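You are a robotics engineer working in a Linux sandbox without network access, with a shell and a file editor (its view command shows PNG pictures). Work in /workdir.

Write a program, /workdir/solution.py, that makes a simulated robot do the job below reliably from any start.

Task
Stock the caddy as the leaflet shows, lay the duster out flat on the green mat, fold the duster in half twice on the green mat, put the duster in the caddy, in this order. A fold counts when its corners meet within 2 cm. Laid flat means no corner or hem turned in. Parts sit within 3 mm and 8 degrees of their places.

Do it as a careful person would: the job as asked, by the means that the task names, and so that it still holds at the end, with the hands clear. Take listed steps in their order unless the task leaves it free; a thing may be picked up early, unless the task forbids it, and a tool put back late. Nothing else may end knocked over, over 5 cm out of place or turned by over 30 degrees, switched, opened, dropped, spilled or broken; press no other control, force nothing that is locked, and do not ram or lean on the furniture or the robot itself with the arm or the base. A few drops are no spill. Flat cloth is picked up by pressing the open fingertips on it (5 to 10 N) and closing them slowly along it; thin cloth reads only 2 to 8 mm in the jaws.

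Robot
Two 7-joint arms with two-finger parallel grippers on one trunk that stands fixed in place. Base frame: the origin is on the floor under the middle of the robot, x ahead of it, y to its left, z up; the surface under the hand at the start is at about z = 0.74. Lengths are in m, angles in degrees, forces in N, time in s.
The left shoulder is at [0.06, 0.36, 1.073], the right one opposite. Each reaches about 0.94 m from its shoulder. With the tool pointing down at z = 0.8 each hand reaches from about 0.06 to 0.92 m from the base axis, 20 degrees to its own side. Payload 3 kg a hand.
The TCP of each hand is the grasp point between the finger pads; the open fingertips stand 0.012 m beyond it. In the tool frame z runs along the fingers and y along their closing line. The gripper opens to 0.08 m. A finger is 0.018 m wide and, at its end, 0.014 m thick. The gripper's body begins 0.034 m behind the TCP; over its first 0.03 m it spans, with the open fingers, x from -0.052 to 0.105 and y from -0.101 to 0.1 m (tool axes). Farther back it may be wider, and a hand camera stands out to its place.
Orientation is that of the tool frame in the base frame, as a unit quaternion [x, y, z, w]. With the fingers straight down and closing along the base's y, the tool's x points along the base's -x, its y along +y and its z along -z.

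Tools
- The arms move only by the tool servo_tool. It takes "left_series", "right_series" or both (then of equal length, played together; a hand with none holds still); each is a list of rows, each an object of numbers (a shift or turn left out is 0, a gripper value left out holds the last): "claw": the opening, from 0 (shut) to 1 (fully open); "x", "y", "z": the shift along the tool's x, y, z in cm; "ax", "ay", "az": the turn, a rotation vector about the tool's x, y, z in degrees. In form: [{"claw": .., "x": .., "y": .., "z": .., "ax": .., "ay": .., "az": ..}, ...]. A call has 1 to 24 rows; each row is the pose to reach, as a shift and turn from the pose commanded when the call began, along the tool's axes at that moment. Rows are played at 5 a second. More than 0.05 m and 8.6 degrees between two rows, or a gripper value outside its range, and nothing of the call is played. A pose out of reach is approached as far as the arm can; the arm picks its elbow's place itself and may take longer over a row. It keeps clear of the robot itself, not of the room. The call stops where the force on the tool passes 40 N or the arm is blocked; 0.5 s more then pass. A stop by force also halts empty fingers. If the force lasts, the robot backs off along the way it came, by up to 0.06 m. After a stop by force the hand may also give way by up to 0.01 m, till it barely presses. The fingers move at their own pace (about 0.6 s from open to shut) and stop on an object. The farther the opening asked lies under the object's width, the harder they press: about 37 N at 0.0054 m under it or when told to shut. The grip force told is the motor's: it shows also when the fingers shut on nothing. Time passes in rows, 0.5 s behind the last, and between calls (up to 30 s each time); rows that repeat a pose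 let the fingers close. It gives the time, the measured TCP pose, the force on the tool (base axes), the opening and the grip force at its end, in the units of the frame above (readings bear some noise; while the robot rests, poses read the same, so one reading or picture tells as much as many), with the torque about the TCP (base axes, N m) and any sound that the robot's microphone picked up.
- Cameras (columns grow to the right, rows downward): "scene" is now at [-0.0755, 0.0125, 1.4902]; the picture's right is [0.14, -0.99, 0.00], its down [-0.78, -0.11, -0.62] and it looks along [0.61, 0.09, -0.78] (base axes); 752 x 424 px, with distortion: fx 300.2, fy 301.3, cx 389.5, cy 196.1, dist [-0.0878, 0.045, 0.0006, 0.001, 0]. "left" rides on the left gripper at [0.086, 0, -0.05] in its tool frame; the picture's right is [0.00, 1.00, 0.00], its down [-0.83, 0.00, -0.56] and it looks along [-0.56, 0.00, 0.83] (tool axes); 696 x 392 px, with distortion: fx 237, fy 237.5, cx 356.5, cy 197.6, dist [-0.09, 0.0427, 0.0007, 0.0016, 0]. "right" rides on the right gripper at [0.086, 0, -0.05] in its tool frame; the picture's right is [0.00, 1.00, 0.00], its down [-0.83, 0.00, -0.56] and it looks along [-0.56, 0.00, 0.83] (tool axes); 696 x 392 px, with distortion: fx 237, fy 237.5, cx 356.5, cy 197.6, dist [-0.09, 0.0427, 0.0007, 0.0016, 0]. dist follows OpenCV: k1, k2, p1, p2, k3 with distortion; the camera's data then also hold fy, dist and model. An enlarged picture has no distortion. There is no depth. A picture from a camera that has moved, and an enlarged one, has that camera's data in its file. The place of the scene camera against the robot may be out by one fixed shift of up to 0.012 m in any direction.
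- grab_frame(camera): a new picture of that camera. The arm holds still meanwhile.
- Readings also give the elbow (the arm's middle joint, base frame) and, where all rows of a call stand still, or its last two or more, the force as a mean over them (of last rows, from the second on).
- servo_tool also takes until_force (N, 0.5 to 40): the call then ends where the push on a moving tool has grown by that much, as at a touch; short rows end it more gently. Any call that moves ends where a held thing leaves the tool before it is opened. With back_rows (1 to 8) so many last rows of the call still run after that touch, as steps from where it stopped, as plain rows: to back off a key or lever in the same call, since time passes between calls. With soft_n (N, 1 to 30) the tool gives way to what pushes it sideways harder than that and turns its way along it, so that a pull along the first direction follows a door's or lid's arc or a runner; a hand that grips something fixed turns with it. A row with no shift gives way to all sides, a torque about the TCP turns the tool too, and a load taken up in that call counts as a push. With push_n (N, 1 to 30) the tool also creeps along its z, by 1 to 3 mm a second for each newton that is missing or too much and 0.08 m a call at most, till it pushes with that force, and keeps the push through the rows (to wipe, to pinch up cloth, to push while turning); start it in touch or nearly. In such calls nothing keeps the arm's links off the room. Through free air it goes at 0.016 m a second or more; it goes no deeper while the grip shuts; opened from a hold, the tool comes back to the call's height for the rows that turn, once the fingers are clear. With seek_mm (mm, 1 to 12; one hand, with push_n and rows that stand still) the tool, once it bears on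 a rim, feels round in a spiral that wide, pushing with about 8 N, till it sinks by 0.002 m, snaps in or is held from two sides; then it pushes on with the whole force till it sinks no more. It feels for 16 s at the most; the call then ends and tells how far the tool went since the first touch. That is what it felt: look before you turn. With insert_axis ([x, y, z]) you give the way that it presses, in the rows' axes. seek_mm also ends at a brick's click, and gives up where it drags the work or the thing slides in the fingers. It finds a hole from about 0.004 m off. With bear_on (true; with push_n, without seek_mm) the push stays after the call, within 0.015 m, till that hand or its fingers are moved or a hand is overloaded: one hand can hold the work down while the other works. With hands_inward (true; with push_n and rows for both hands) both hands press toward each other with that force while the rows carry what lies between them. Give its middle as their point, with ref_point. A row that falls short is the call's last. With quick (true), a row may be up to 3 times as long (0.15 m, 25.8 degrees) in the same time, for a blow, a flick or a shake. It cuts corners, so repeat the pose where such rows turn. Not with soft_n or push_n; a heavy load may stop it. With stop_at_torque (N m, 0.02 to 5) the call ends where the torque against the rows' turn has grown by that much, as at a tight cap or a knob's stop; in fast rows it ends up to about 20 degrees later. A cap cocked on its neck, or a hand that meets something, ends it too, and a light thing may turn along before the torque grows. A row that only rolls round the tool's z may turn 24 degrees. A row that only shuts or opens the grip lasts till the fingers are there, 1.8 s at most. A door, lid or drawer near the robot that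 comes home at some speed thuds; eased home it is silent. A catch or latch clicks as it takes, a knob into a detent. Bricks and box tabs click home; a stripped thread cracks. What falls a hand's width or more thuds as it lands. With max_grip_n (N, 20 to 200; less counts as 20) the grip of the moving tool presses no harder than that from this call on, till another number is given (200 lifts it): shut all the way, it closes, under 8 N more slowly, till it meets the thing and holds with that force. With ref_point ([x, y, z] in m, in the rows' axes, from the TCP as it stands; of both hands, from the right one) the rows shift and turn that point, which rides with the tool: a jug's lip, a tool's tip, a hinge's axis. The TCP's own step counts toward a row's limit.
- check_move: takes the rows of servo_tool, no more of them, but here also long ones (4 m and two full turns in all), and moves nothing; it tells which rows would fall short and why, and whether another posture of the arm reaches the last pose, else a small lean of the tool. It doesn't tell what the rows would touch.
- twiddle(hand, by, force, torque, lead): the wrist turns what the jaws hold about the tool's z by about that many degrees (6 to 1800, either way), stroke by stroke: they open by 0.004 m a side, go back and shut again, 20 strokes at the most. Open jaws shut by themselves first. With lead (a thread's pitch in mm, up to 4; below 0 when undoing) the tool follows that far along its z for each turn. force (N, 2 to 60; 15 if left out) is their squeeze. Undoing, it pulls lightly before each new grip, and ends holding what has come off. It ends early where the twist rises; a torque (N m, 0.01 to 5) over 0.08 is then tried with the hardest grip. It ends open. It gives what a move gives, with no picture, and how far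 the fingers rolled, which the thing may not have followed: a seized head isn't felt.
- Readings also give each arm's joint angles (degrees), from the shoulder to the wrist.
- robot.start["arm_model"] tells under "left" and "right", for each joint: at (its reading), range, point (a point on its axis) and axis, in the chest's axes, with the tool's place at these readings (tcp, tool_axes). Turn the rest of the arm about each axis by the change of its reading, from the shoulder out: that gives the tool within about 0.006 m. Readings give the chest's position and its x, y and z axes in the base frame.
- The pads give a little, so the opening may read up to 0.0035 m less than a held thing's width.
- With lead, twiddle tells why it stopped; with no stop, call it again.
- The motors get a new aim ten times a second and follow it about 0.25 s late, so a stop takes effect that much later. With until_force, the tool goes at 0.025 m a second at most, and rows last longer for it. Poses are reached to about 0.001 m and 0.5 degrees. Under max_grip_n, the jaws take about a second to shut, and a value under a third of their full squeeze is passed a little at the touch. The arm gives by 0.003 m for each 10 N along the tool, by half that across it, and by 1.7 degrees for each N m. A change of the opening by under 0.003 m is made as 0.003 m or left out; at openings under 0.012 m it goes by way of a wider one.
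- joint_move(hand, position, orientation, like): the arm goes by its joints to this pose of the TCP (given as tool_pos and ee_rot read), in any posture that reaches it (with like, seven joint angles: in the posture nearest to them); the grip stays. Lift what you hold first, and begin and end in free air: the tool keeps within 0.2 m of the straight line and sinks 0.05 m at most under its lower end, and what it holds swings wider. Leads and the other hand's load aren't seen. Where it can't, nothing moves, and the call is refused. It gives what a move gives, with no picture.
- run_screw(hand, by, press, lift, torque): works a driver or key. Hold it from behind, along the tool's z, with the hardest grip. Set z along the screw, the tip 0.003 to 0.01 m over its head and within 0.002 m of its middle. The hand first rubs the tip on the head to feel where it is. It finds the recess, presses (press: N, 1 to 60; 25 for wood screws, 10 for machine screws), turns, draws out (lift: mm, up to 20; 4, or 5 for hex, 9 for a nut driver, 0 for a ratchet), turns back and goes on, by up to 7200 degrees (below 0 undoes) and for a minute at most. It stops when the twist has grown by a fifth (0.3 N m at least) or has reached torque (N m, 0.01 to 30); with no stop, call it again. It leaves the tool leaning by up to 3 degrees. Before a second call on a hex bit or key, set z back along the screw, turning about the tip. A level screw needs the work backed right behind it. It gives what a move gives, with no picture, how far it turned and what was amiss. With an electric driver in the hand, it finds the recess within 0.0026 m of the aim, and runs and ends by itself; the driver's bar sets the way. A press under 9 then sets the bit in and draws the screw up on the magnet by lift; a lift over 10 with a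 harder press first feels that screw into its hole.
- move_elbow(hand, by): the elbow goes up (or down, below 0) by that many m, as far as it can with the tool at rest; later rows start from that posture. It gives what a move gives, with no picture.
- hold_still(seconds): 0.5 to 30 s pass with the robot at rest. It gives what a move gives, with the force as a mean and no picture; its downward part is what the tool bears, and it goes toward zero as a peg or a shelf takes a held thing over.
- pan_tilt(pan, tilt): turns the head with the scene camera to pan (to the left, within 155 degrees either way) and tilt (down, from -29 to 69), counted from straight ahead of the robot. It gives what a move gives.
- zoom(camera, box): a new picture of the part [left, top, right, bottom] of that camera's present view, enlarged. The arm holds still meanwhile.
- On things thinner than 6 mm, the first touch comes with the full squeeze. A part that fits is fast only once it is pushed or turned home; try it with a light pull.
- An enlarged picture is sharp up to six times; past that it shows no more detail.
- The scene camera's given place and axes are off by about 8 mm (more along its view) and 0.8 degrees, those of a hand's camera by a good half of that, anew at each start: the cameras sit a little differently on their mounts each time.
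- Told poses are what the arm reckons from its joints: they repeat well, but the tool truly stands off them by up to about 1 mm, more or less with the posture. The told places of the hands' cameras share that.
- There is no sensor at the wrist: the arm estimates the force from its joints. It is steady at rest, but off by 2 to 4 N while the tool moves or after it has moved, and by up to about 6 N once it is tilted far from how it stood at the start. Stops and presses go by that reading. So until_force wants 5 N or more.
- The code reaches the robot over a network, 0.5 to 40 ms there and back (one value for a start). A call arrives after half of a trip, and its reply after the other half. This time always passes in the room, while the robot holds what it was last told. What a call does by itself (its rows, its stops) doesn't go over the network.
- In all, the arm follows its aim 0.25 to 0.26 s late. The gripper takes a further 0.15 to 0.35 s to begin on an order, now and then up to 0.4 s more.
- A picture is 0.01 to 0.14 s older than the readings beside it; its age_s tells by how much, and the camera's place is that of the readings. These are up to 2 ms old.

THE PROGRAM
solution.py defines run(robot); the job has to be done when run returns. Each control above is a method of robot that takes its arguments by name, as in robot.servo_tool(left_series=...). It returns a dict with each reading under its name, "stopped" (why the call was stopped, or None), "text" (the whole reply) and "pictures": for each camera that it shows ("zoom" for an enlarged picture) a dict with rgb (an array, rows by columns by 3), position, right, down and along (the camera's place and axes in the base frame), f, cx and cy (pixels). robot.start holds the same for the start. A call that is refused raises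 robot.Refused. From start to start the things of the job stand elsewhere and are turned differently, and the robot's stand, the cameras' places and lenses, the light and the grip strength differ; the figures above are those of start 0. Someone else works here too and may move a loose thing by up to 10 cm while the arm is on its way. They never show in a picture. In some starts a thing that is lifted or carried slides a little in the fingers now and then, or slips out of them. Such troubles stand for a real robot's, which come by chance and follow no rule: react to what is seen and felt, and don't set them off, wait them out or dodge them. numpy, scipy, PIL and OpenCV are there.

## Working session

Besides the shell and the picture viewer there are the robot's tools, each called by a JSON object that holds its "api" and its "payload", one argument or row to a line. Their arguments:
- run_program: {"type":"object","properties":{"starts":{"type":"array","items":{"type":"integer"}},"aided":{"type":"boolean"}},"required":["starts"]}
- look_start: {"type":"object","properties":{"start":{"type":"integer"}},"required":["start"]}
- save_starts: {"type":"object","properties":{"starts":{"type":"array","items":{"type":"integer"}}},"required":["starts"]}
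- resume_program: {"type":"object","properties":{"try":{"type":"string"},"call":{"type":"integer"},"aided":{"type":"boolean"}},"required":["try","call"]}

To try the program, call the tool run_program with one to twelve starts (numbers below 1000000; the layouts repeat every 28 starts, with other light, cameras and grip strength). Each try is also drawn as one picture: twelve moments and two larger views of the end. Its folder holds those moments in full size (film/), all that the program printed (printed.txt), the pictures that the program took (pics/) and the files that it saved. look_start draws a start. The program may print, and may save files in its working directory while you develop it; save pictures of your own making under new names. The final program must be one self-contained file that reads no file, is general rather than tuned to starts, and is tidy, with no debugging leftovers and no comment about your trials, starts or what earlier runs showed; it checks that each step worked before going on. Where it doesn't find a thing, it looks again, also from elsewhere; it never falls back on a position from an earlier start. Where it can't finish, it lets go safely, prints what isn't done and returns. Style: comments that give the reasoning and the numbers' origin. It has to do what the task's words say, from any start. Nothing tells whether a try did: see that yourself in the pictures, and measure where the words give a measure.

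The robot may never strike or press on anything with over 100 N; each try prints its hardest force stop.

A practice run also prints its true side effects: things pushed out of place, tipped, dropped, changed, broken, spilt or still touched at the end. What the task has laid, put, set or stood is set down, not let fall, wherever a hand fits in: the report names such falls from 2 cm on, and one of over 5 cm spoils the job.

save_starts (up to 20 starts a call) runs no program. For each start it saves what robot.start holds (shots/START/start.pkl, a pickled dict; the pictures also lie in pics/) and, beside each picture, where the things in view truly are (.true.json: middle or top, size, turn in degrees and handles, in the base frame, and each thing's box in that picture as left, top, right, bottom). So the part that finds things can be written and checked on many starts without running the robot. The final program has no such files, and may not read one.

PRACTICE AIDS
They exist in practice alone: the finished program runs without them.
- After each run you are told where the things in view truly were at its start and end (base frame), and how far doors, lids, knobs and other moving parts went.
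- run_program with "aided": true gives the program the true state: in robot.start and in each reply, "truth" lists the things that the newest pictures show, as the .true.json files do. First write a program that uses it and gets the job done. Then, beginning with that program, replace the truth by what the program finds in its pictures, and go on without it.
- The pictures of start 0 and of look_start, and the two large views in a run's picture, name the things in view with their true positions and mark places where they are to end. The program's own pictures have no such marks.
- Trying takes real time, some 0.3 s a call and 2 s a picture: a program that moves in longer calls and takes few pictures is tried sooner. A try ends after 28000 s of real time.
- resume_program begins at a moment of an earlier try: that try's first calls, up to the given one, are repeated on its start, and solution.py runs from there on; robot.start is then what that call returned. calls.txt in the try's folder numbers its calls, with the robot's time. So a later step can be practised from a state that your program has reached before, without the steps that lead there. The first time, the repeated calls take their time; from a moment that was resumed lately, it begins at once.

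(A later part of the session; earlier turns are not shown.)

```bash
cd /workdir; for d in runs/085_start*; do echo == $d; grep -E "RESULT (  pat|stow|fold2)" $d/log.txt | cut -c1-200; done; cat dev/w1.py dev/w2.py; grep -n "def corners" -A12 dev/*.py | head -40
```

```text
== runs/085_start28
RESULT fold2 gap 28 (18) (0,0,z3) (2,5,z12) (-3,10,z19) (0,18,z25) area 0.267 [133, 128, 127, 129] [6, 1, 1, 0]
RESULT   pat gap 14 (12) (0,0,z3) (0,5,z10) (-5,6,z13) (-3,11,z11) area 0.267 [133, 128, 127, 128] [4, 2, 1, 1]
RESULT stow gap 14 (12) (0,0,z11) (-1,10,z14) (-7,9,z17) (-6,10,z19) area 0.263 [136, 121, 129, 127] [9, 4, 1, 3]
== runs/085_start31
RESULT fold2 gap 18 (9) (0,0,z3) (0,-2,z7) (-6,0,z7) (-3,6,z20) area 0.271 [135, 128, 127, 131] [6, 1, 2, 2]
RESULT   pat gap 9 (8) (0,0,z3) (0,-2,z7) (-7,0,z9) (-5,3,z10) area 0.273 [136, 128, 127, 132] [5, 2, 1, 2]
RESULT stow gap 9 (5) (0,0,z7) (0,2,z10) (-5,0,z10) (-1,0,z16) area 0.277 [135, 132, 130, 128] [1, 5, 1, 1]
RESULT fold2 gap 17 (10) (0,0,z3) (-2,-2,z10) (-3,0,z9) (-1,7,z18) area 0.269 [131, 128, 130, 130] [4, 1, 3, 1]
RESULT   pat gap 10 (9) (0,0,z3) (-2,-2,z9) (-9,1,z4) (-7,2,z10) area 0.270 [134, 127, 129, 130] [4, 2, 2, 1]
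RESULT stow gap 12 (12) (0,0,z7) (-5,11,z7) (-8,0,z8) (-7,1,z15) area 0.258 [138, 120, 123, 126] [7, 3, 1, 1]
== runs/085_start34
RESULT fold2 gap 18 (9) (0,0,z3) (-1,2,z3) (-4,-1,z3) (4,-2,z19) area 0.265 [134, 132, 128, 122] [3, 9, 1, 1]
RESULT   pat gap 10 (10) (0,0,z3) (-1,2,z3) (-6,-1,z3) (0,-7,z7) area 0.267 [134, 130, 128, 124] [4, 9, 1, 1]
RESULT stow gap 10 (7) (0,0,z7) (0,1,z7) (-6,1,z8) (-1,0,z17) area 0.272 [139, 130, 129, 126] [3, 10, 1, 2]
== runs/085_start37
RESULT fold2 gap 12 (11) (0,0,z3) (-2,-1,z6) (-10,-1,z8) (0,-1,z15) area 0.275 [137, 132, 129, 129] [0, 12, 0, 3]
RESULT   pat gap 13 (13) (0,0,z3) (-2,-1,z6) (-12,-1,z7) (-7,-4,z8) area 0.273 [138, 132, 129, 126] [0, 13, 0, 2]
RESULT stow gap 12 (11) (0,0,z7) (-3,-1,z11) (-10,1,z13) (-8,0,z14) area 0.280 [139, 131, 130, 129] [0, 8, 1, 3]
== runs/085_start38
RESULT fold2 gap 29 (17) (0,0,z3) (0,0,z10) (3,6,z6) (9,14,z27) area 0.265 [129, 130, 128, 127] [1, 2, 2, 1]
RESULT   pat gap 16 (9) (0,0,z3) (-1,0,z8) (3,4,z6) (4,6,z18) area 0.266 [129, 130, 129, 127] [0, 2, 1, 1]
RESULT stow gap 33 (32) (0,0,z10) (2,-1,z14) (1,6,z13) (-9,27,z21) area 0.264 [140, 131, 124, 122] [4, 15, 3, 5]
== runs/085_start39
RESULT fold2 gap 11 (11) (0,0,z3) (-1,-4,z3) (1,-10,z6) (4,-6,z10) area 0.263 [126, 128, 130, 128] [4, 3, 2, 1]
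RESULT   pat gap 12 (12) (0,0,z3) (-2,-3,z3) (0,-10,z6) (2,-11,z6) area 0.266 [126, 129, 131, 128] [3, 3, 3, 1]
RESULT stow gap 12 (11) (0,0,z7) (-2,0,z7) (0,-6,z12) (7,-6,z13) area 0.269 [131, 129, 130, 127] [0, 4, 3, 1]
== runs/085_start42
RESULT fold2 gap 30 (29) (0,0,z3) (4,-4,z5) (24,17,z8) (6,10,z28) area 0.267 [128, 129, 130, 129] [1, 4, 1, 1]
RESULT   pat gap 29 (29) (0,0,z3) (4,-4,z5) (24,16,z7) (2,0,z17) area 0.267 [129, 128, 130, 129] [2, 4, 1, 1]
RESULT stow gap 31 (28) (0,0,z7) (1,4,z8) (19,16,z11) (-3,0,z24) area 0.267 [137, 125, 127, 129] [7, 2, 3, 2]
RESULT fold2 gap 31 (26) (0,0,z3) (-1,5,z3) (2,4,z6) (-5,26,z19) area 0.269 [128, 129, 136, 128] [1, 2, 8, 2]
RESULT   pat gap 26 (18) (0,0,z3) (-1,4,z3) (1,4,z6) (-3,18,z21) area 0.268 [128, 128, 135, 128] [1, 1, 8, 2]
RESULT stow gap 28 (23) (0,0,z11) (12,0,z8) (13,1,z12) (7,22,z25) area 0.257 [136, 127, 119, 124] [3, 3, 1, 1]
== runs/085_start44
RESULT fold2 gap 37 (37) (0,0,z3) (-36,9,z3) (-23,10,z20) (-23,23,z22) area 0.267 [131, 125, 138, 126] [5, 1, 5, 8]
RESULT   pat gap 37 (37) (0,0,z3) (-36,9,z3) (-22,2,z17) (-22,10,z10) area 0.270 [132, 123, 139, 130] [5, 2, 3, 12]
RESULT stow gap 67 (66) (0,0,z6) (-34,0,z17) (-61,31,z18) (-55,32,z20) area 0.266 [130, 126, 133, 131] [11, 7, 11, 4]
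== runs/085_start47
RESULT fold2 gap 43 (40) (0,0,z4) (0,-14,z3) (0,-1,z9) (30,12,z19) area 0.289 [143, 135, 138, 130] [15, 1, 5, 3]
RESULT   pat gap 36 (32) (0,0,z4) (0,-14,z3) (0,-1,z9) (29,0,z18) area 0.285 [143, 134, 136, 128] [15, 2, 5, 4]
RESULT stow gap 35 (32) (0,0,z7) (0,-14,z7) (-4,12,z14) (20,11,z21) area 0.287 [141, 145, 127, 132] [11, 5, 5, 2]
== runs/085_start52
== runs/085_start54
RESULT fold2 gap 40 (40) (0,0,z3) (-28,24,z16) (-16,9,z12) (-20,36,z6) area 0.291 [142, 141, 130, 136] [18, 8, 8, 4]
RESULT   pat gap 40 (40) (0,0,z3) (-28,24,z16) (-16,7,z10) (-20,36,z6) area 0.291 [142, 141, 129, 137] [18, 8, 10, 4]
== runs/085_start55
RESULT fold2 gap 9 (6) (0,0,z4) (-3,-5,z7) (-5,-2,z6) (-2,-1,z13) area 0.269 [135, 131, 131, 122] [1, 4, 4, 2]
RESULT   pat gap 8 (8) (0,0,z4) (-3,-5,z7) (-8,-2,z6) (-5,-3,z10) area 0.269 [134, 127, 131, 128] [5, 2, 3, 1]
RESULT stow gap 15 (12) (0,0,z7) (-6,0,z8) (-9,-7,z7) (-9,-8,z15) area 0.275 [135, 125, 132, 132] [8, 2, 1, 0]
import os
def variant():
    for i in range(1000):
        try: os.mkdir("/workdir/ctr/%d" % i); return i
        except FileExistsError: pass
DEV = dict(cap=850, scap=420, lenient=False, stock=True)
def noted(name):
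    f = getattr(Duster, name)
    def g(self, *a):
        log("        " + name, *a); return f(self, *a)
    setattr(Duster, name, g)
for name in ("smooth", "peel", "put_away", "iron"): noted(name)
_reach = Duster.reach
def reach_(self, *a, **k):
    r = _reach(self, *a, **k)
    if r is None: log("        no reach")
    return r
Duster.reach = reach_
_spread = Duster.spread
def spread_(self):
    if self.rig.last["t"] > DEV["cap"]: raise Unfinished("time cap")
    return _spread(self)
Duster.spread = spread_
def stack(d, tag):
    if not thing(d.rig, "duster"): return
    K = corners(d.rig) * 1000; D = K[:, None] - K; u, v = d.creases; A = K[d.order]
    log("RESULT %s gap %d (%d) " % (tag, np.linalg.norm(D, axis=2).max(), np.linalg.norm(D[..., :2], axis=2).max()) + ' '.join('(%d,%d,z%d)' % ((a - A[0])[:2] @ u, (a - A[0])[:2] @ v, a[2]) for a in A), "area %.3f" % (d.shape.area / SIDE ** 2), (d.shape.lengths * 1000).round().astype(int).tolist(), (d.shape.shortfalls * 1000).round().astype(int).tolist())
_lf = Duster.lay_flat
def lf(self):
    _lf(self); log("FLAT", self.rig.n)
    if thing(self.rig, "duster"): F = corners(self.rig)[:, :2]; self.F = F - F.mean(0)
Duster.lay_flat = lf
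_f0 = Duster.fold
def f0(self, *a):
    n = self.creases; r = _f0(self, *a)
    if self.creases is not n:
        if len(n) < 2: log("FOLD%d" % len(self.creases), self.rig.n, self.creases[-1])
        if len(n) == 1 and hasattr(self, "F"):
            u, v = self.creases; self.order = np.argsort([(3 if p @ u > 0 else 2) if p @ v > 0 else (0 if p @ u > 0 else 1) for p in self.F])
        if len(n): stack(self, "fold2" if len(n) == 1 else "stow")
    return r
Duster.fold = f0
_pat = Duster.pat
def pat(self):
    _pat(self)
    if hasattr(self, "order"): stack(self, "  pat")
Duster.pat = pat
_neat = Duster.neat
def neat(self, *a):
    r = _neat(self, *a)
    if not r: log("RESULT NOT NEAT", a, "area %.3f" % (self.shape.area / SIDE ** 2), (self.shape.lengths * 1000).round())
    return r or DEV["lenient"]
Duster.neat = neat
_srun = Stocking.run
def srun(self):
    try:
        if not DEV["stock"]: raise Unfinished("skipped")
        _srun(self); log("STOCKED t %.0f" % self.rig.last["t"])
    except Unfinished as e:
        log("STOCKING FAILED", e); print("stocking failed:", e)
        if len(self.rig.loads[self.hand]): self.put_down(self.held.part)
        if self.caddy is None: self.survey()
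        self.seated = list(PARTS); self.set_caddy(self.caddy)
Stocking.run = srun
_appr = Stocking.approach
def appr(self, placed):
    if self.rig.last["t"] > DEV["scap"]: raise Unfinished("time cap")
    return _appr(self, placed)
Stocking.approach = appr
_cal = calibrate
def calibrate(rig, hand, move_mat):
    r = _cal(rig, hand, move_mat); log("fine" if move_mat else "second", rig.origin, heading(rig.axes[:, 0]), rig.mounts[hand]); return r
_run = run
def run(robot):
    try:
        lines = open("/workdir/dev/variants.txt").read().strip().split("\n"); V = variant() % len(lines); log("VARIANT", V, lines[V]); v = eval("dict(%s)" % lines[V]); DEV.update(v)
        for t in robot.start.get("truth") or []:
            if t["name"] in NAMES: TRUTH[t["name"]] = t
        _run(robot)
    finally: dump(); log("real %.0f" % (time.time() - T0))

# experiments: several hoists of the folded duster on the mat, then into the tray
DEV.update(trials=[], drop=[], cloth=True)
_drun = Duster.run
def drun(self):
    if DEV["cloth"]: _drun(self)
Duster.run = drun
# induced slips: the named parts are let fall on their way to the hole
import random
_ins = Stocking.insert
def ins(self, part):
    rig, hand = self.rig, self.hand
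    if part.name.split()[-1] in DEV["drop"] or part.name.split()[0] in DEV["drop"]:
        DEV["drop"] = [n for n in DEV["drop"] if n not in part.name.split()[:1] + part.name.split()[-1:]]
        R, posture = self.grips[1]; goal = (self.caddy.hole(part) + (self.SLIDE + 0.005) * UP - R @ self.held.foot, R)
        path = rig.route(hand, goal, posture, rig.opening(hand))[0]; k = random.randint(2, 10); p, S = path[k]
        log("        route top %.3f" % max(p[2] for p, _ in path))
        rig.glide({hand: path[:k] + [(p, spin(random.choice((-25, 25)), S[:, 1]) @ S)]}, 0.1); rig.set_opening([hand], 0.06); rig.set_opening([hand], 0)
        log("DROPPED", part.name, (rig.pose(hand)[0] * 1000).round())
    return _ins(self, part)
Stocking.insert = ins
traced("pick_up")
_c4 = Rig.call
def c4(self, name, **k):
    r = _c4(self, name, **k)
    if "seek_mm" in k: log("        SEEK", " ".join(l for l in r.get("text", "").split("\n") if not l.startswith(("left_", "right_", "t:", "chest", "head", "left joints", "right joints", "stops so")))[:300], r["stopped"])
    return r
Rig.call = c4
dev/dbg.py:30:def corners(rig): return T(rig, thing(rig, "duster")["own_corners"])
dev/dbg.py-31-def gaps(rig, tag):
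dev/dbg.py-32-    t = thing(rig, "duster")
dev/dbg.py-33-    if t is None: return log(tag, "no truth")
dev/dbg.py-34-    K = corners(rig); log(tag, "open", t["lies_open"], "top %.3f" % (t["top_z"] - .74), (K * 1000).round().astype(int).tolist(), "gaps", [int(1000 * length(K[i] - K[j])) for i in range(4) for j in range(i)])
dev/dbg.py-35-def state(rig, h, tag=""):
dev/dbg.py-36-    L = rig.last; log(tag, "t", L["t"], "real %.0f" % (time.time() - T0), h, rig.pose(h)[0], "F", rig.force(h).round(1), "w", L[h + "_width"], "g", L[h + "_grip_force"], "q", L[h + "_joint angles"])
dev/dbg.py-37-def resumed(robot, start):
dev/dbg.py-38-    s0 = pickle.load(open("/workdir/shots/%d/start.pkl" % (start % 28), "rb"))
dev/dbg.py-39-    if "arm_model" not in robot.start:
dev/dbg.py-40-        r = robot.hold_still(seconds=0.5)
dev/dbg.py-41-        class Wrap:
dev/dbg.py-42-            def __getattr__(s, n): return getattr(robot, n)
--
dev/xlib.py:144:def corners(b): return np.array(b.thing('duster')['own_corners'])
dev/xlib.py-145-def glide(b,speed=0.15,turn=35,hold=0,opts={},**ways):
dev/xlib.py-146-    """eased path through waypoints (p,R)"""
dev/xlib.py-147-    W={}
dev/xlib.py-148-    for h,w in ways.items():
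dev/xlib.py-149-        L=[b.pose(h)]
dev/xlib.py-150-        for x in w: L.append((L[-1][0] if x[0] is None else np.array(x[0],float), L[-1][1] if x[1] is None else x[1]))
dev/xlib.py-151-        W[h]=L
dev/xlib.py-152-    m=len(L)
dev/xlib.py-153-    d=[max(max(np.linalg.norm(L[j+1][0]-L[j][0])/speed,np.degrees(Rot.from_matrix(L[j][1].T@L[j+1][1]).magnitude())/turn,1e-3) for L in W.values()) for j in range(m-1)]
dev/xlib.py-154-    T=np.r_[0,np.cumsum(d)]; n=int(np.ceil(T[-1]*5))+3
dev/xlib.py-155-    v=np.minimum(1,np.minimum(np.arange(1,n+1),np.arange(n,0,-1))/4); s=np.minimum(np.cumsum(v)/v.sum()*T[-1],T[-1])
dev/xlib.py-156-    tr={}
```

```bash
cd /workdir; cat runs/086_start73/log.txt | cut -c1-220 | head -120; cat dev/dbg.py
```

```text
VARIANT 0 cap=1600
fine [0.4388 0.0178 0.74  ] 0.055971775329964085 [-0.0025 -0.0036  0.0034 -0.013   0.0033  0.0035]
  42.4 best_place guitar polish bottle -> [ 23. 493.   1.] score 0.61 up True err [1.7 1.  1.4] tilt 0 
  42.4 best_place fret oil bottle -> [-59. 451.   1.] score 0.47 up True err [0.8 2.1 1.1] tilt 0 
  42.4 best_place string wax stick -> [198. 361.   1.] score 0.82 up True err [1.8 1.  1. ] tilt 0 
  42.4 best_place soundhole humidifier -> [195. 313.   1.] score 0.91 up True err [1.6 1.3 1.4] tilt 0 
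  42.4 best_place brass slide -> [162. 479.  -0.] score 0.81 up True err [ 1.2  1.3 -0.2] tilt 0 
  42.4 best_place graphite tube -> [198. 414.   2.] score 0.83 up True err [2.2 1.4 1.7] tilt 0 
  42.4 survey  -> None 
  61.3 best_place guitar polish bottle -> [ 24. 492.   0.] score 0.78 up True err [2.1 0.2 0.2] tilt 0 
  61.3 approach guitar polish bottle -> [ 24. 492.   0.] score 0.78 up True err [2.1 0.2 0.2] tilt 0 
  69.8 grasp guitar polish bottle -> True 
        in hand score 0.94 moved [ 0.9 -0.4 -0.1] turned 0.4
  73.0 measure guitar polish bottle -> True foot-hole [ 0.6  0.1 30.4] tilt 0.3 grip 0.3 err [ 1.8 -0.2  0.4] tilt 1
        in hand score 0.97 moved [-0.3  0.3 -0. ] turned 0.3
  74.7 measure guitar polish bottle -> True foot-hole [0.3 0.8 6.5] tilt 0.6 grip 0.3 err [ 2.   0.4 -0.5] tilt 1
   call 42 servo_tool | stopped in row 13 (left hand): the force on the tool changed by as much as was asked; the commanded pose now lies on the row's line, as far along as t [('left', [109.0, 388.0, 69.0], [-2.0, 1.0, 2
  82.4 insert guitar polish bottle -> True 
  82.4 check_seat guitar polish bottle -> True 
  89.5 best_place fret oil bottle -> [-58. 450.  -0.] score 0.96 up True err [ 1.1  0.3 -0.2] tilt 0 
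  89.5 approach fret oil bottle -> [-58. 450.  -0.] score 0.96 up True err [ 1.1  0.3 -0.2] tilt 0 
  97.7 grasp fret oil bottle -> True 
   call 55 servo_tool | stopped in row 24 (left hand): the held thing left the tool; the commanded pose is now the measured one [('left', [37.0, 386.0, 120.0], [-2.0, 1.0, 0.0])]
 106.1 insert fret oil bottle -> False 
 116.7 best_place fret oil bottle -> [ 21. 388.   7.] score 0.54 up True err [2.  1.7 0.6] tilt 0 
 116.7 best_place string wax stick -> [200. 361.   0.] score 0.90 up True err [3.1 0.9 0.4] tilt 0 
 116.7 best_place soundhole humidifier -> [196. 313.   1.] score 0.94 up True err [2.8 1.  0.7] tilt 0 
 116.7 best_place brass slide -> [163. 480.  -0.] score 0.80 up True err [ 2.2  1.8 -0.2] tilt 0 
 116.7 best_place graphite tube -> [199. 415.   1.] score 0.86 up True err [3.4 1.5 0.9] tilt 0 
 116.7 survey  -> None 
 133.7 best_place fret oil bottle -> [ 20. 387.   6.] score 0.46 up True err [1.1 0.6 0.2] tilt 0 
 133.7 approach fret oil bottle -> [ 20. 387.   6.] score 0.46 up True err [1.1 0.6 0.2] tilt 0 
 142.6 grasp fret oil bottle -> True 
        in hand score 1.00 moved [ 1.9 -0.6 -0.3] turned 0.2
 145.2 measure fret oil bottle -> True foot-hole [ 1.9  0.5 29.2] tilt 0.2 grip 0.6 err [2.6 0.3 0.2] tilt 0
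        in hand score 1.00 moved [-0.3  0.1  0.1] turned 0.1
 146.8 measure fret oil bottle -> True foot-hole [-0.8 -0.4  6.7] tilt 0.0 grip 0.5 err [ 1.8  0.5 -0.3] tilt 0
   call 84 servo_tool | stopped in row 13 (left hand): the force on the tool changed by as much as was asked; the commanded pose now lies on the row's line, as far along as t [('left', [109.0, 347.0, 59.0], [0.0, -1.0, 2
 154.5 insert fret oil bottle -> True 
 154.5 check_seat fret oil bottle -> True 
 157.1 best_place string wax stick -> [198. 360.  -0.] score 0.96 up True err [ 1.6 -0.2 -0.1] tilt 0 
 157.1 approach string wax stick -> [198. 360.  -0.] score 0.96 up True err [ 1.6 -0.2 -0.1] tilt 0 
 164.6 grasp string wax stick -> True 
        in hand score 0.91 moved [ 1.3 -0.8  0.2] turned 0.4
 168.0 measure string wax stick -> True foot-hole [ 1.3 -0.5 30.2] tilt 0.2 grip -0.1 err [1.4 0.2 0.2] tilt 0
        in hand score 1.00 moved [-0.3 -0.6  0.3] turned 0.5
 169.7 measure string wax stick -> True foot-hole [ 0.3 -1.   7.2] tilt 0.5 grip -0.4 err [ 2.  -0.2  0.2] tilt 0
   call 103 servo_tool | stopped in row 13 (left hand): the force on the tool changed by as much as was asked; the commanded pose now lies on the row's line, as far along as t [('left', [109.0, 312.0, 64.0], [-2.0, 0.0, 
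 177.6 insert string wax stick -> True 
 177.6 check_seat string wax stick -> True 
 181.3 best_place soundhole humidifier -> [194. 312.  -0.] score 0.86 up True err [ 0.7 -0.1 -0.1] tilt 0 
 181.3 approach soundhole humidifier -> [194. 312.  -0.] score 0.86 up True err [ 0.7 -0.1 -0.1] tilt 0 
 188.9 grasp soundhole humidifier -> True 
        in hand score 0.98 moved [ 1.5 -0.4  0.2] turned 0.1
 192.9 measure soundhole humidifier -> True foot-hole [ 2.3 -1.3 30.4] tilt 0.4 grip 0.0 err [ 1.8 -0.4  0.4] tilt 0
        in hand score 1.00 moved [ 0.1 -0.5  0.2] turned 0.1
 194.6 measure soundhole humidifier -> True foot-hole [-0.1 -0.2  7.5] tilt 0.4 grip -0.2 err [ 1.3 -0.1  0.5] tilt 0
   call 122 servo_tool | stopped in row 13 (left hand): the force on the tool changed by as much as was asked; the commanded pose now lies on the row's line, as far along as t [('left', [109.0, 282.0, 66.0], [-1.0, -1.0,
 202.3 insert soundhole humidifier -> True 
 202.3 check_seat soundhole humidifier -> True 
 205.0 best_place brass slide -> [162. 478.  -0.] score 0.76 up True err [ 1.1  0.  -0.4] tilt 0 
 205.0 approach brass slide -> [162. 478.  -0.] score 0.76 up True err [ 1.1  0.  -0.4] tilt 0 
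 211.9 grasp brass slide -> True 
        in hand score 0.78 moved [1.3 0.5 0.2] turned 0.1
 216.9 measure brass slide -> True foot-hole [ 1.3 -0.  29.8] tilt 0.1 grip -0.2 err [ 1.9  1.1 -0.2] tilt 0
        in hand score 1.00 moved [-0.  -0.5  0.3] turned 0.2
 218.9 measure brass slide -> True foot-hole [-1.  -1.4  7.9] tilt 0.3 grip -0.6 err [ 2.1 -0.4 -0.1] tilt 0
   call 141 servo_tool | stopped in row 13 (left hand): the force on the tool changed by as much as was asked; the commanded pose now lies on the row's line, as far along as t [('left', [109.0, 245.0, 58.0], [-2.0, -0.0,
 226.6 insert brass slide -> True 
 226.6 check_seat brass slide -> True 
 230.8 best_place graphite tube -> [197. 413.   0.] score 0.64 up True err [ 1.8 -0.1  0.2] tilt 0 
 230.8 approach graphite tube -> [197. 413.   0.] score 0.64 up True err [ 1.8 -0.1  0.2] tilt 0 
 237.4 grasp graphite tube -> True 
        in hand score 0.93 moved [ 1.6 -0.7  0. ] turned 0.2
 242.4 measure graphite tube -> True foot-hole [ 1.6 -1.2 28.8] tilt 0.3 grip 0.2 err [ 1.1  0.1 -0.2] tilt 1
        in hand score 0.98 moved [ 0.1 -0.2  0.2] turned 0.1
 244.1 measure graphite tube -> False foot-hole [ 0.5 -0.8  7.4] tilt 0.4 grip -0.0 err [1.9 0.6 0.4] tilt 1
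   call 160 servo_tool | stopped in row 13 (left hand): the force on the tool changed by as much as was asked; the commanded pose now lies on the row's line, as far along as t [('left', [108.0, 217.0, 62.0], [-1.0, -1.0,
 251.7 insert graphite tube -> True 
 251.7 check_seat graphite tube -> True 
STOCKED t 252
second [0.4388 0.0178 0.74  ] 0.055971775329964085 [ 0.002   0.0047 -0.0041 -0.0007  0.0031 -0.0044]
 275.9 call 178 LOOK area 0.282 mid [302. -71.] sides [149. 178. 144. 148.] short [ 6. 35. 21. 25.] real 466
        truth open 0.27 top 0.060 [[225, -10, 1], [197, -80, 12], [382, -65, 1], [332, 6, 4]] gaps [76, 166, 185, 108, 160, 86]
        tips [([226, -11], 0.31, 'c0:1'), ([332, 6], 0.29, 'c3:0'), ([295, -7], 0.25, 'c3:38'), ([196, -80], 0.25, 'c1:1'), ([405, -78], 0.16, 'c2:26')]
        plan 1 span 0.000->0.000 KITE cost 0.5 (150, [0.0, 0.0], 0.0) cpu 1.1
        pinch right True w 1.5 z 13.4 F [-0.  1.  2.] open 31
 294.7 call 186 take True [('right', [226.0, -34.0], 'slide', 1.5)]
        let go  [('right', 1.5, [-130.0, 75.0, 21.0])]
 315.9 call 196 LOOK area 0.494 mid [10.  9.] sides [105. 246. 154. 365.] short [ 5. 38. 14. 34.] real 564
        truth open 0.48 top 0.025 [[-150, 69, 12], [49, -87, 3], [143, -114, 4], [7, -2, 2]] gaps [253, 345, 97, 172, 94, 176]
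        tips [([143, -112], 0.98, 'c2:1'), ([-153, 71], 0.92, 'c0:3'), ([123, -119], 0.86, 'c2:20'), ([49, -85], 0.2, 'c1:1'), ([-11, 102], 0.13, 'c3:105')]
        plan 2 span 0.306->0.323 TRI cost 0.4 (75, [0.0, -0.02], 0.6) cpu 1.4
        pinch left True w 1.5 z 16.3 F [-2. -2.  2.] open 31
        pinch right True w 1.5 z 15.9 F [-1.  1.  3.] open 28
 353.1 call 210 take True [('left', [-130.0, 70.0], 'slide', 1.5), ('right', [123.0, -101.0], 'slide', 1.5)]
        let go span 0.312 [('left', 1.5, [-128.0, 105.0, 21.0]), ('right', 1.5, [173.0, 25.0, 20.0])]
 382.1 call 222 LOOK area 0.600 mid [22. 26.] sides [297. 396.   2. 251.] short [ 2. 51.  6.  7.] real 700
        truth open 0.58 top 0.017 [[-139, 117, 6], [-10, -96, 5], [196, 20, 12], [6, -60, 3]] gaps [249, 348, 236, 228, 39, 206]
        tips [([202, 23], 0.89, 'c2:6'), ([-9, -95], 0.89, 'c1:0'), ([-138, 118], 0.87, 'c0:1'), ([-125, 130], 0.86, 'c0:18'), ([191, 56], 0.72, 'c2:35')]
        plan 2 span 0.213->0.323 SQUARE cost 2.4 (168, [0.0, 0.009], 1.4) cpu 2.1
        pinch right True w 1.9 z 15.3 F [-1. -0. -0.] open 31
        pinch left True w 1.5 z 14.4 F [0. 0. 5.] open 31
 433.2 call 240 take True [('right', [-6.0, -72.0], 'slide', 1.9), ('left', [180.0, 31.0], 'slide', 1.5)]
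   call 243 servo_tool | stopped in row 4 (right hand): the force on the tool changed by as much as was asked; the commanded pose now lies on the row's line, as far along as t [('left', [193.0, 77.0, 310.0], [-3.0, -5.0,
        let go span 0.216 [('right', 1.9, [-108.0, -77.0, 48.0]), ('left', 1.5, [-66.0, 135.0, 49.0])]
 462.6 call 253 LOOK area 1.006 mid [-3. 15.] sides [255. 253. 251. 248.] short [13.  5.  1.  3.] real 809
        truth open 0.95 top 0.017 [[93, -132, 8], [-144, -66, 8], [-110, 160, 3], [141, 110, 4]] gaps [246, 355, 228, 246, 334, 255]
        smooth
 495.1 call 265 LOOK area 1.011 mid [-5. 15.] sides [256. 252. 250. 248.] short [8. 4. 1. 2.] real 835
        truth open 0.96 top 0.017 [[91, -134, 8], [-149, -71, 3], [-110, 160, 3], [141, 110, 4]] gaps [248, 356, 234, 249, 341, 255]
        iron
 549.0 call 287 LOOK area 1.036 mid [-8. 15.] sides [256. 254. 253. 254.] short [9. 3. 1. 1.] real 886
        truth open 0.97 top 0.010 [[90, -137, 6], [-148, -71, 3], [-109, 166, 3], [141, 110, 4]] gaps [247, 362, 240, 252, 341, 256]
 574.7 call 297 LOOK area 1.031 mid [-8. 15.] sides [255. 253. 253. 255.] short [10.  2.  0.  1.] real 911
        truth open 0.98 top 0.010 [[88, -138, 6], [-150, -72, 3], [-109, 166, 3], [140, 109, 4]] gaps [247, 362, 241, 252, 341, 255]
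FLAT 297
        plan fold [(6, [1.0, -0.2], 0.1, -3.4), (5, [1.0, -0.2], 0.1, -2.1), (7, [1.0, -0.2], 0.1, -1.8)]
        pinch right True w 1.9 z 15.1 F [-1.  0.  4.] open 44
   call 311 servo_tool | stopped in row 2 (left hand): the force on the tool passed its limit at 40 N (the readings are from after the stop); the commanded pose is now the mea [('left', [13.0, 116.0, 16.0], [-2.0, 1.0, 2

# ======================================================================= development only
import pickle, time
np.set_printoptions(precision=4, suppress=True, linewidth=200)
LOG = open("log.txt", "w", buffering=1)
T0 = time.time()
def log(*a): print(*a, file=LOG)
_call = Rig.call
def call(self, name, **k):
    r = _call(self, name, **k)
    self.n = getattr(self, "n", 0) + 1
    if r.get("truth"): self.truth = r["truth"]
    if r.get("stopped") or "short" in r.get("text", ""):
        log("   call", self.n, name, "|", " ".join(l for l in r.get("text", r["stopped"]).split("\n") if not l.startswith(("left_", "right_", "t:", "chest", "head", "left joints", "right joints", "stops so")))[:150], [(h, (self.pose(h)[0] * 1000).round().tolist(), self.force(h).round().tolist()) for h in HANDS if h + "_series" in k])
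    return r
Rig.call = call
VIEWS = []
_view = Rig.view
def view(self, camera, picture):
    v = _view(self, camera, picture)
    VIEWS.append(dict(camera=camera, picture=picture, origin=self.origin.copy(), axes=self.axes.copy(), mounts=dict(self.mounts), grey=self.greys[camera],
                      truth=getattr(self, "truth", None), last={k: x for k, x in self.last.items() if k not in ("pictures", "truth", "text")}, tag=getattr(self, "tag", "")))
    return v
Rig.view = view
def dump(): pickle.dump(VIEWS, open("views.pkl", "wb"))
def thing(rig, n):
    for t in getattr(rig, "truth", None) or []:
        if t["name"] == n: return t
def T(rig, p): return (np.array(p) - rig.origin) @ rig.axes
def corners(rig): return T(rig, thing(rig, "duster")["own_corners"])
def gaps(rig, tag):
    t = thing(rig, "duster")
    if t is None: return log(tag, "no truth")
    K = corners(rig); log(tag, "open", t["lies_open"], "top %.3f" % (t["top_z"] - .74), (K * 1000).round().astype(int).tolist(), "gaps", [int(1000 * length(K[i] - K[j])) for i in range(4) for j in range(i)])
def state(rig, h, tag=""):
    L = rig.last; log(tag, "t", L["t"], "real %.0f" % (time.time() - T0), h, rig.pose(h)[0], "F", rig.force(h).round(1), "w", L[h + "_width"], "g", L[h + "_grip_force"], "q", L[h + "_joint angles"])
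def resumed(robot, start):
    s0 = pickle.load(open("/workdir/shots/%d/start.pkl" % (start % 28), "rb"))
    if "arm_model" not in robot.start:
        r = robot.hold_still(seconds=0.5)
        class Wrap:
            def __getattr__(s, n): return getattr(robot, n)
        w = Wrap(); w.start = dict(r, arm_model=s0["arm_model"], pictures=s0["pictures"]); return w
    return robot
```

```bash
cd /workdir; for d in runs/085_start{28,31,34,37,38,39,42,55} runs/086_start{73,79,88,89,92,96,97,99}; do echo == $d; grep -B9 -A1 "RESULT stow" $d/log.txt | grep -E "plan fold|pinch|take|let go|RESULT stow|FOLD|call .*servo" | cut -c1-210; grep FOLD2 $d/log.txt; done; cat dev/pv.py dev/cu.py dev/fv.py
```

```text
== runs/085_start28
        plan fold [(1, [0.0, 1.0], 0.8, -2.0), (0, [-1.0, 0.0], 0.8, 0.9)]
        pinch left True w 2.9 z 16.6 F [-1. -0. -0.] open 42
 868.7 call 382 take True [('left', [10.0, -28.0], 'slide', 2.9)]
        let go  [('left', 2.9, [-29.0, 351.0, 28.0])]
RESULT stow gap 14 (12) (0,0,z11) (-1,10,z14) (-7,9,z17) (-6,10,z19) area 0.263 [136, 121, 129, 127] [9, 4, 1, 3]
FOLD2 357 [0.1631 0.9866]
== runs/085_start31
        plan fold [(1, [-0.0, 1.0], 0.8, -2.0), (0, [-1.0, 0.0], 0.8, 1.0)]
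        pinch left True w 2.7 z 16.6 F [1. 0. 3.] open 42
 721.6 call 305 take True [('left', [17.0, -40.0], 'slide', 2.7)]
        let go  [('left', 2.7, [-31.0, 354.0, 29.0])]
RESULT stow gap 9 (5) (0,0,z7) (0,2,z10) (-5,0,z10) (-1,0,z16) area 0.277 [135, 132, 130, 128] [1, 5, 1, 1]
        plan fold [(1, [0.0, 1.0], 0.8, -2.0), (0, [1.0, 0.0], 2.5, 0.7)]
        pinch left True w 9.5 z 16.6 F [-0.  2.  2.] open 42
1579.9 call 666 take True [('left', [8.0, -52.0], 'slide', 9.5)]
        let go  [('left', 3.4, [-30.0, 354.0, 29.0])]
RESULT stow gap 12 (12) (0,0,z7) (-5,11,z7) (-8,0,z8) (-7,1,z15) area 0.258 [138, 120, 123, 126] [7, 3, 1, 1]
FOLD2 272 [0.1942 0.981 ]
FOLD2 636 [-0.0289  0.9996]
== runs/085_start34
        plan fold [(1, [-0.0, 1.0], 0.8, -1.9), (0, [-1.0, -0.0], 0.8, 1.1)]
        pinch left True w 7.9 z 17.6 F [ 3. -1.  6.] open 42
 703.1 call 300 take True [('left', [15.0, -42.0], 'slide', 7.9)]
        let go  [('left', 2.9, [-30.0, 351.0, 28.0])]
RESULT stow gap 10 (7) (0,0,z7) (0,1,z7) (-6,1,z8) (-1,0,z17) area 0.272 [139, 130, 129, 126] [3, 10, 1, 2]
FOLD2 273 [0.2246 0.9744]
== runs/085_start37
        plan fold [(1, [-0.1, 1.0], 0.8, -2.0), (0, [-1.0, 0.0], 0.8, 1.0)]
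        pinch left True w 6.6 z 16.3 F [-1.  3.  1.] open 42
 706.2 call 302 take True [('left', [14.0, -29.0], 'slide', 6.6)]
        let go  [('left', 2.8, [-30.0, 352.0, 28.0])]
RESULT stow gap 12 (11) (0,0,z7) (-3,-1,z11) (-10,1,z13) (-8,0,z14) area 0.280 [139, 131, 130, 129] [0, 8, 1, 3]
FOLD2 269 [0.1941 0.981 ]
== runs/085_start38
        plan fold [(0, [-1.0, 0.0], 0.8, 0.0), (1, [-0.0, 1.0], 0.8, 1.9)]
        pinch left True w 3.2 z 16.8 F [1. 0. 7.] open 42
 950.3 call 398 take True [('left', [5.0, 81.0], 'slide', 3.2)]
        let go  [('left', 3.2, [-30.0, 353.0, 29.0])]
RESULT stow gap 33 (32) (0,0,z10) (2,-1,z14) (1,6,z13) (-9,27,z21) area 0.264 [140, 131, 124, 122] [4, 15, 3, 5]
FOLD2 366 [-0.2879 -0.9577]
== runs/085_start39
        plan fold [(1, [0.0, 1.0], 0.8, -2.0), (0, [1.0, -0.0], 2.5, 0.6)]
        pinch left True w 8.4 z 16.7 F [-1.  1.  5.] open 42
 815.8 call 337 take True [('left', [6.0, -5.0], 'slide', 8.4)]
        let go  [('left', 3.6, [-30.0, 353.0, 29.0])]
RESULT stow gap 12 (11) (0,0,z7) (-2,0,z7) (0,-6,z12) (7,-6,z13) area 0.269 [131, 129, 130, 127] [0, 4, 3, 1]
FOLD2 306 [-0.0535  0.9986]
== runs/085_start42
        plan fold [(1, [0.0, 1.0], 0.8, -2.0), (0, [1.0, -0.0], 4.0, 0.4)]
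        pinch left True w 6.8 z 16.8 F [1. 2. 3.] open 42
 652.0 call 272 take True [('left', [13.0, -2.0], 'slide', 6.8)]
        let go  [('left', 2.9, [-32.0, 354.0, 29.0])]
RESULT stow gap 31 (28) (0,0,z7) (1,4,z8) (19,16,z11) (-3,0,z24) area 0.267 [137, 125, 127, 129] [7, 2, 3, 2]
        plan fold [(0, [-1.0, 0.0], 0.8, 0.2), (1, [-0.0, 1.0], 4.0, 2.0)]
        pinch left True w 3.5 z 16.8 F [2. 1. 5.] open 42
1217.6 call 524 take True [('left', [3.0, 85.0], 'slide', 3.5)]
        let go  [('left', 3.6, [-32.0, 354.0, 28.0])]
RESULT stow gap 28 (23) (0,0,z11) (12,0,z8) (13,1,z12) (7,22,z25) area 0.257 [136, 127, 119, 124] [3, 3, 1, 1]
FOLD2 241 [0.0465 0.9989]
FOLD2 498 [-0.2005 -0.9797]
== runs/085_start55
        plan fold [(1, [0.0, 1.0], 0.8, -1.9), (0, [1.0, 0.0], 0.8, 0.1)]
        pinch left True w 9.9 z 16.5 F [2. 1. 2.] open 42
 666.8 call 290 take True [('left', [10.0, -39.0], 'slide', 9.9)]
        let go  [('left', 9.9, [-29.0, 352.0, 28.0])]
RESULT stow gap 15 (12) (0,0,z7) (-6,0,z8) (-9,-7,z7) (-9,-8,z15) area 0.275 [135, 125, 132, 132] [8, 2, 1, 0]
FOLD2 257 [0.2778 0.9606]
== runs/086_start73
        plan fold [(1, [-0.0, 1.0], 0.8, -2.0), (0, [-1.0, 0.0], 0.8, 1.0)]
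        pinch left True w 3.0 z 16.7 F [-2. -1.  6.] open 42
 732.8 call 370 take True [('left', [3.0, -25.0], 'slide', 3.0)]
        let go  [('left', 3.0, [-29.0, 353.0, 28.0])]
RESULT stow gap 23 (22) (0,0,z7) (-8,17,z7) (-19,11,z14) (-15,7,z15) area 0.254 [141, 121, 128, 117] [7, 13, 0, 1]
FOLD2 339 [0.2069 0.9784]
FOLD2 619 [-0.1893 -0.9819]
== runs/086_start79
        plan fold [(1, [0.0, 1.0], 0.8, -2.0), (0, [1.0, 0.0], 7.3, 0.8)]
        pinch left True w 7.9 z 17.5 F [2. 1. 6.] open 42
1640.3 call 753 take True [('left', [36.0, -54.0], 'slide', 7.9)]
        let go  [('left', 3.4, [-30.0, 353.0, 29.0])]
RESULT stow gap 20 (15) (0,0,z6) (-1,0,z8) (-8,8,z20) (-11,10,z20) area 0.281 [141, 131, 129, 129] [5, 6, 3, 1]
FOLD2 479 [-0.0274  0.9996]
FOLD2 730 [-0.092   0.9958]
== runs/086_start88
        plan fold [(0, [1.0, -0.0], 0.8, -1.4), (1, [0.0, 1.0], 0.8, 0.3)]
        pinch left True w 2.2 z 17.4 F [ 0. -1.  0.] open 42
1003.1 call 454 take True [('left', [-79.0, 53.0], 'slide', 2.2)]
        let go  [('left', 2.2, [-31.0, 354.0, 29.0])]
RESULT stow gap 108 (101) (0,0,z52) (11,-3,z50) (40,-93,z14) (42,-70,z12) area 0.338 [157, 141, 136, 193] [21, 29, 21, 24]
        plan fold [(0, [-1.0, 0.0], 0.8, -1.4), (1, [-0.0, 1.0], 0.8, -0.3)]
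        pinch right True w 2.9 z 16.0 F [ 1. -1.  3.] open 42
1469.8 call 656 take True [('right', [67.0, 52.0], 'slide', 2.9)]
        let go  [('right', 2.9, [-30.0, 354.0, 28.0])]
RESULT stow gap 23 (23) (0,0,z7) (2,0,z13) (-17,11,z14) (-17,13,z15) area 0.270 [131, 142, 132, 117] [3, 10, 11, 4]
FOLD2 420 [ 0.9916 -0.1295]
FOLD2 633 [-0.989   0.1481]
== runs/086_start89
        plan fold [(1, [-0.0, 1.0], 0.8, -2.0), (0, [-1.0, 0.0], 0.8, 1.0)]
        pinch left True w 9.9 z 16.2 F [-1. -2.  2.] open 42
 880.5 call 438 take True [('left', [9.0, -34.0], 'slide', 9.9)]
        let go  [('left', 9.9, [-28.0, 352.0, 28.0])]
RESULT stow gap 16 (13) (0,0,z7) (-1,0,z7) (-9,-9,z7) (-8,-8,z18) area 0.279 [138, 133, 130, 127] [1, 10, 1, 1]
FOLD2 407 [0.216  0.9764]
== runs/086_start92
        plan fold [(1, [0.0, 1.0], 0.8, -2.0), (0, [1.0, -0.0], 0.8, 0.3)]
        pinch left True w 3.1 z 16.1 F [ 0. -0.  4.] open 42
 929.4 call 450 take True [('left', [11.0, -39.0], 'slide', 3.1)]
        let go  [('left', 3.1, [-30.0, 354.0, 28.0])]
RESULT stow gap 17 (17) (0,0,z12) (-3,14,z9) (-9,7,z7) (0,-2,z8) area 0.253 [137, 123, 122, 123] [8, 12, 1, 3]
FOLD2 419 [0.1809 0.9835]
== runs/086_start96
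        plan fold [(1, [-0.1, 1.0], 0.8, -2.0), (0, [-1.0, -0.0], 0.8, 0.4)]
        pinch left True w 3.3 z 16.5 F [-0. -1.  3.] open 42
1615.8 call 756 take True [('left', [-9.0, -46.0], 'slide', 3.3)]
        let go  [('left', 3.3, [-31.0, 356.0, 28.0])]
RESULT stow gap 20 (18) (0,0,z9) (7,-13,z20) (-1,2,z11) (-1,0,z19) area 0.269 [135, 118, 127, 141] [10, 2, 3, 3]
FOLD2 729 [-0.1229  0.9924]
== runs/086_start97
        plan fold [(1, [0.0, 1.0], 0.8, -2.0), (0, [-1.0, 0.1], 0.8, 0.9)]
        pinch left True w 10.1 z 16.8 F [-0. -0.  7.] open 42
1584.7 call 738 take True [('left', [11.0, -40.0], 'slide', 10.1)]
        let go  [('left', 3.2, [-30.0, 354.0, 30.0])]
RESULT stow gap 20 (20) (0,0,z6) (1,-1,z14) (-10,14,z13) (-6,7,z19) area 0.275 [141, 127, 126, 132] [10, 2, 1, 2]
FOLD2 426 [0.1387 0.9903]
FOLD2 709 [0.1419 0.9899]
== runs/086_start99
        plan fold [(1, [0.0, 1.0], 0.8, -2.0), (0, [1.0, 0.0], 3.8, 0.8)]
        pinch left True w 7.6 z 17.0 F [ 2. -2.  6.] open 42
1763.7 call 818 take True [('left', [42.0, -26.0], 'slide', 7.6)]
        let go  [('left', 4.6, [-32.0, 353.0, 28.0])]
RESULT stow gap 27 (27) (0,0,z9) (9,19,z8) (-8,0,z7) (-4,0,z16) area 0.263 [136, 118, 128, 127] [7, 2, 1, 0]
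FOLD2 422 [-0.109 -0.994]
FOLD2 789 [-0.0701  0.9975]
exec(open('/workdir/dev/offline.py').read())
# views at RESULT lines matching a word: pv.py word size run...
import re
word=sys.argv[1]; W=int(sys.argv[2]); ims=[]
for run in sys.argv[3:]:
    L=open('/workdir/runs/%s/log.txt'%run).read().split('\n'); V=[d for d in load(run) if 'held' in d]; n=0; done=0
    for l in L:
        if 'LOOK area' in l: n+=1
        if l.startswith('RESULT') and re.search(word,l) and 'gap' in l and not done:
            d=V[n-1]; v=mkview(d); t=[t for t in d['truth'] if t['name']=='duster'][0]; done=1
            K=(np.array(t['own_corners'])-d['origin'])@d['axes']; c=(np.array(t.get('middle') or t.get('center') or t.get('centre'))-d['origin'])@d['axes']; h=0.085
            im=bgr(v.colours(level_grid(c[:2],h,0.008,2*h/W))[0][::-1,::-1])[:W,:W].copy()
            for i,k in enumerate(K):
                u=(int((h-(k[1]-c[1]))/(2*h)*W),int((h-(k[0]-c[0]))/(2*h)*W)); cv2.circle(im,u,2,(255,0,0),-1)
            ims.append(label(im,run+' '+re.search(r'gap \d+ \(\d+\)',l).group(0)))
sheet(ims,4)
exec(open('/workdir/dev/offline.py').read())
import glob
ims=[]; word=sys.argv[1]
for run in sys.argv[2:]:
    for d in load(run):
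        if 'creases' in d and word in d['tag']:
            v=mkview(d); t=[t for t in d['truth'] if t['name']=='duster']
            im=bgr(v); k=330/im.shape[1]; im=cv2.resize(im,None,fx=k,fy=k,interpolation=cv2.INTER_AREA)
            g=''
            if t:
                K=(np.array(t[0]['own_corners'])-d['origin'])@d['axes']; dots(im,v,K,(255,0,0),2,k); g=int(1000*np.linalg.norm(K[:,None]-K,axis=2).max())
            ims.append(label(im,'%s %s gap %s'%(run[9:],d['tag'],g)))
print(len(ims),v.rgb.shape); sheet(ims,5)
exec(open('/workdir/dev/offline.py').read())
# views from FLAT on: fv.py size count run...
import re
W=int(sys.argv[1]); N=int(sys.argv[2]); ims=[]
for run in sys.argv[3:]:
    L=open('/workdir/runs/%s/log.txt'%run).read(); k=L[:L.index('\nFLAT')].count('LOOK area')-1
    V=[d for d in load(run) if 'held' in d][k:k+N]
    for d in V+[None]*(N-len(V)):
        if d is None: ims.append(np.zeros((W,W,3),np.uint8)); continue
        t=[t for t in d['truth'] or [] if t['name']=='duster']; v=mkview(d)
        K=(np.array(t[0]['own_corners'])-d['origin'])@d['axes']; c=(np.array(t[0].get('middle') or t[0].get('center') or t[0].get('centre'))-d['origin'])@d['axes']; h=0.17 if t[0]['lies_open']>0.33 else 0.1
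        im=bgr(v.colours(level_grid(c[:2],h,0.006,2*h/W))[0][::-1,::-1])[:W,:W].copy()
        for i,k in enumerate(K):
            u=(int((h-(k[1]-c[1]))/(2*h)*W),int((h-(k[0]-c[0]))/(2*h)*W)); cv2.circle(im,u,2,(255,0,0),-1); cv2.putText(im,'%d:%d'%(i,1000*k[2]),(u[0]+3,u[1]-3-9*(i%2)),0,.35,(255,0,0),1)
        ims.append(label(im,run[9:]))
sheet(ims,N)
```

```bash
cd /workdir; python3 dev/cu.py "" 086_start73 086_start79 086_start88 086_start89 086_start91 086_start92 086_start96 086_start97 086_start99 086_start74
```

```text
21 (390, 696, 3)
```

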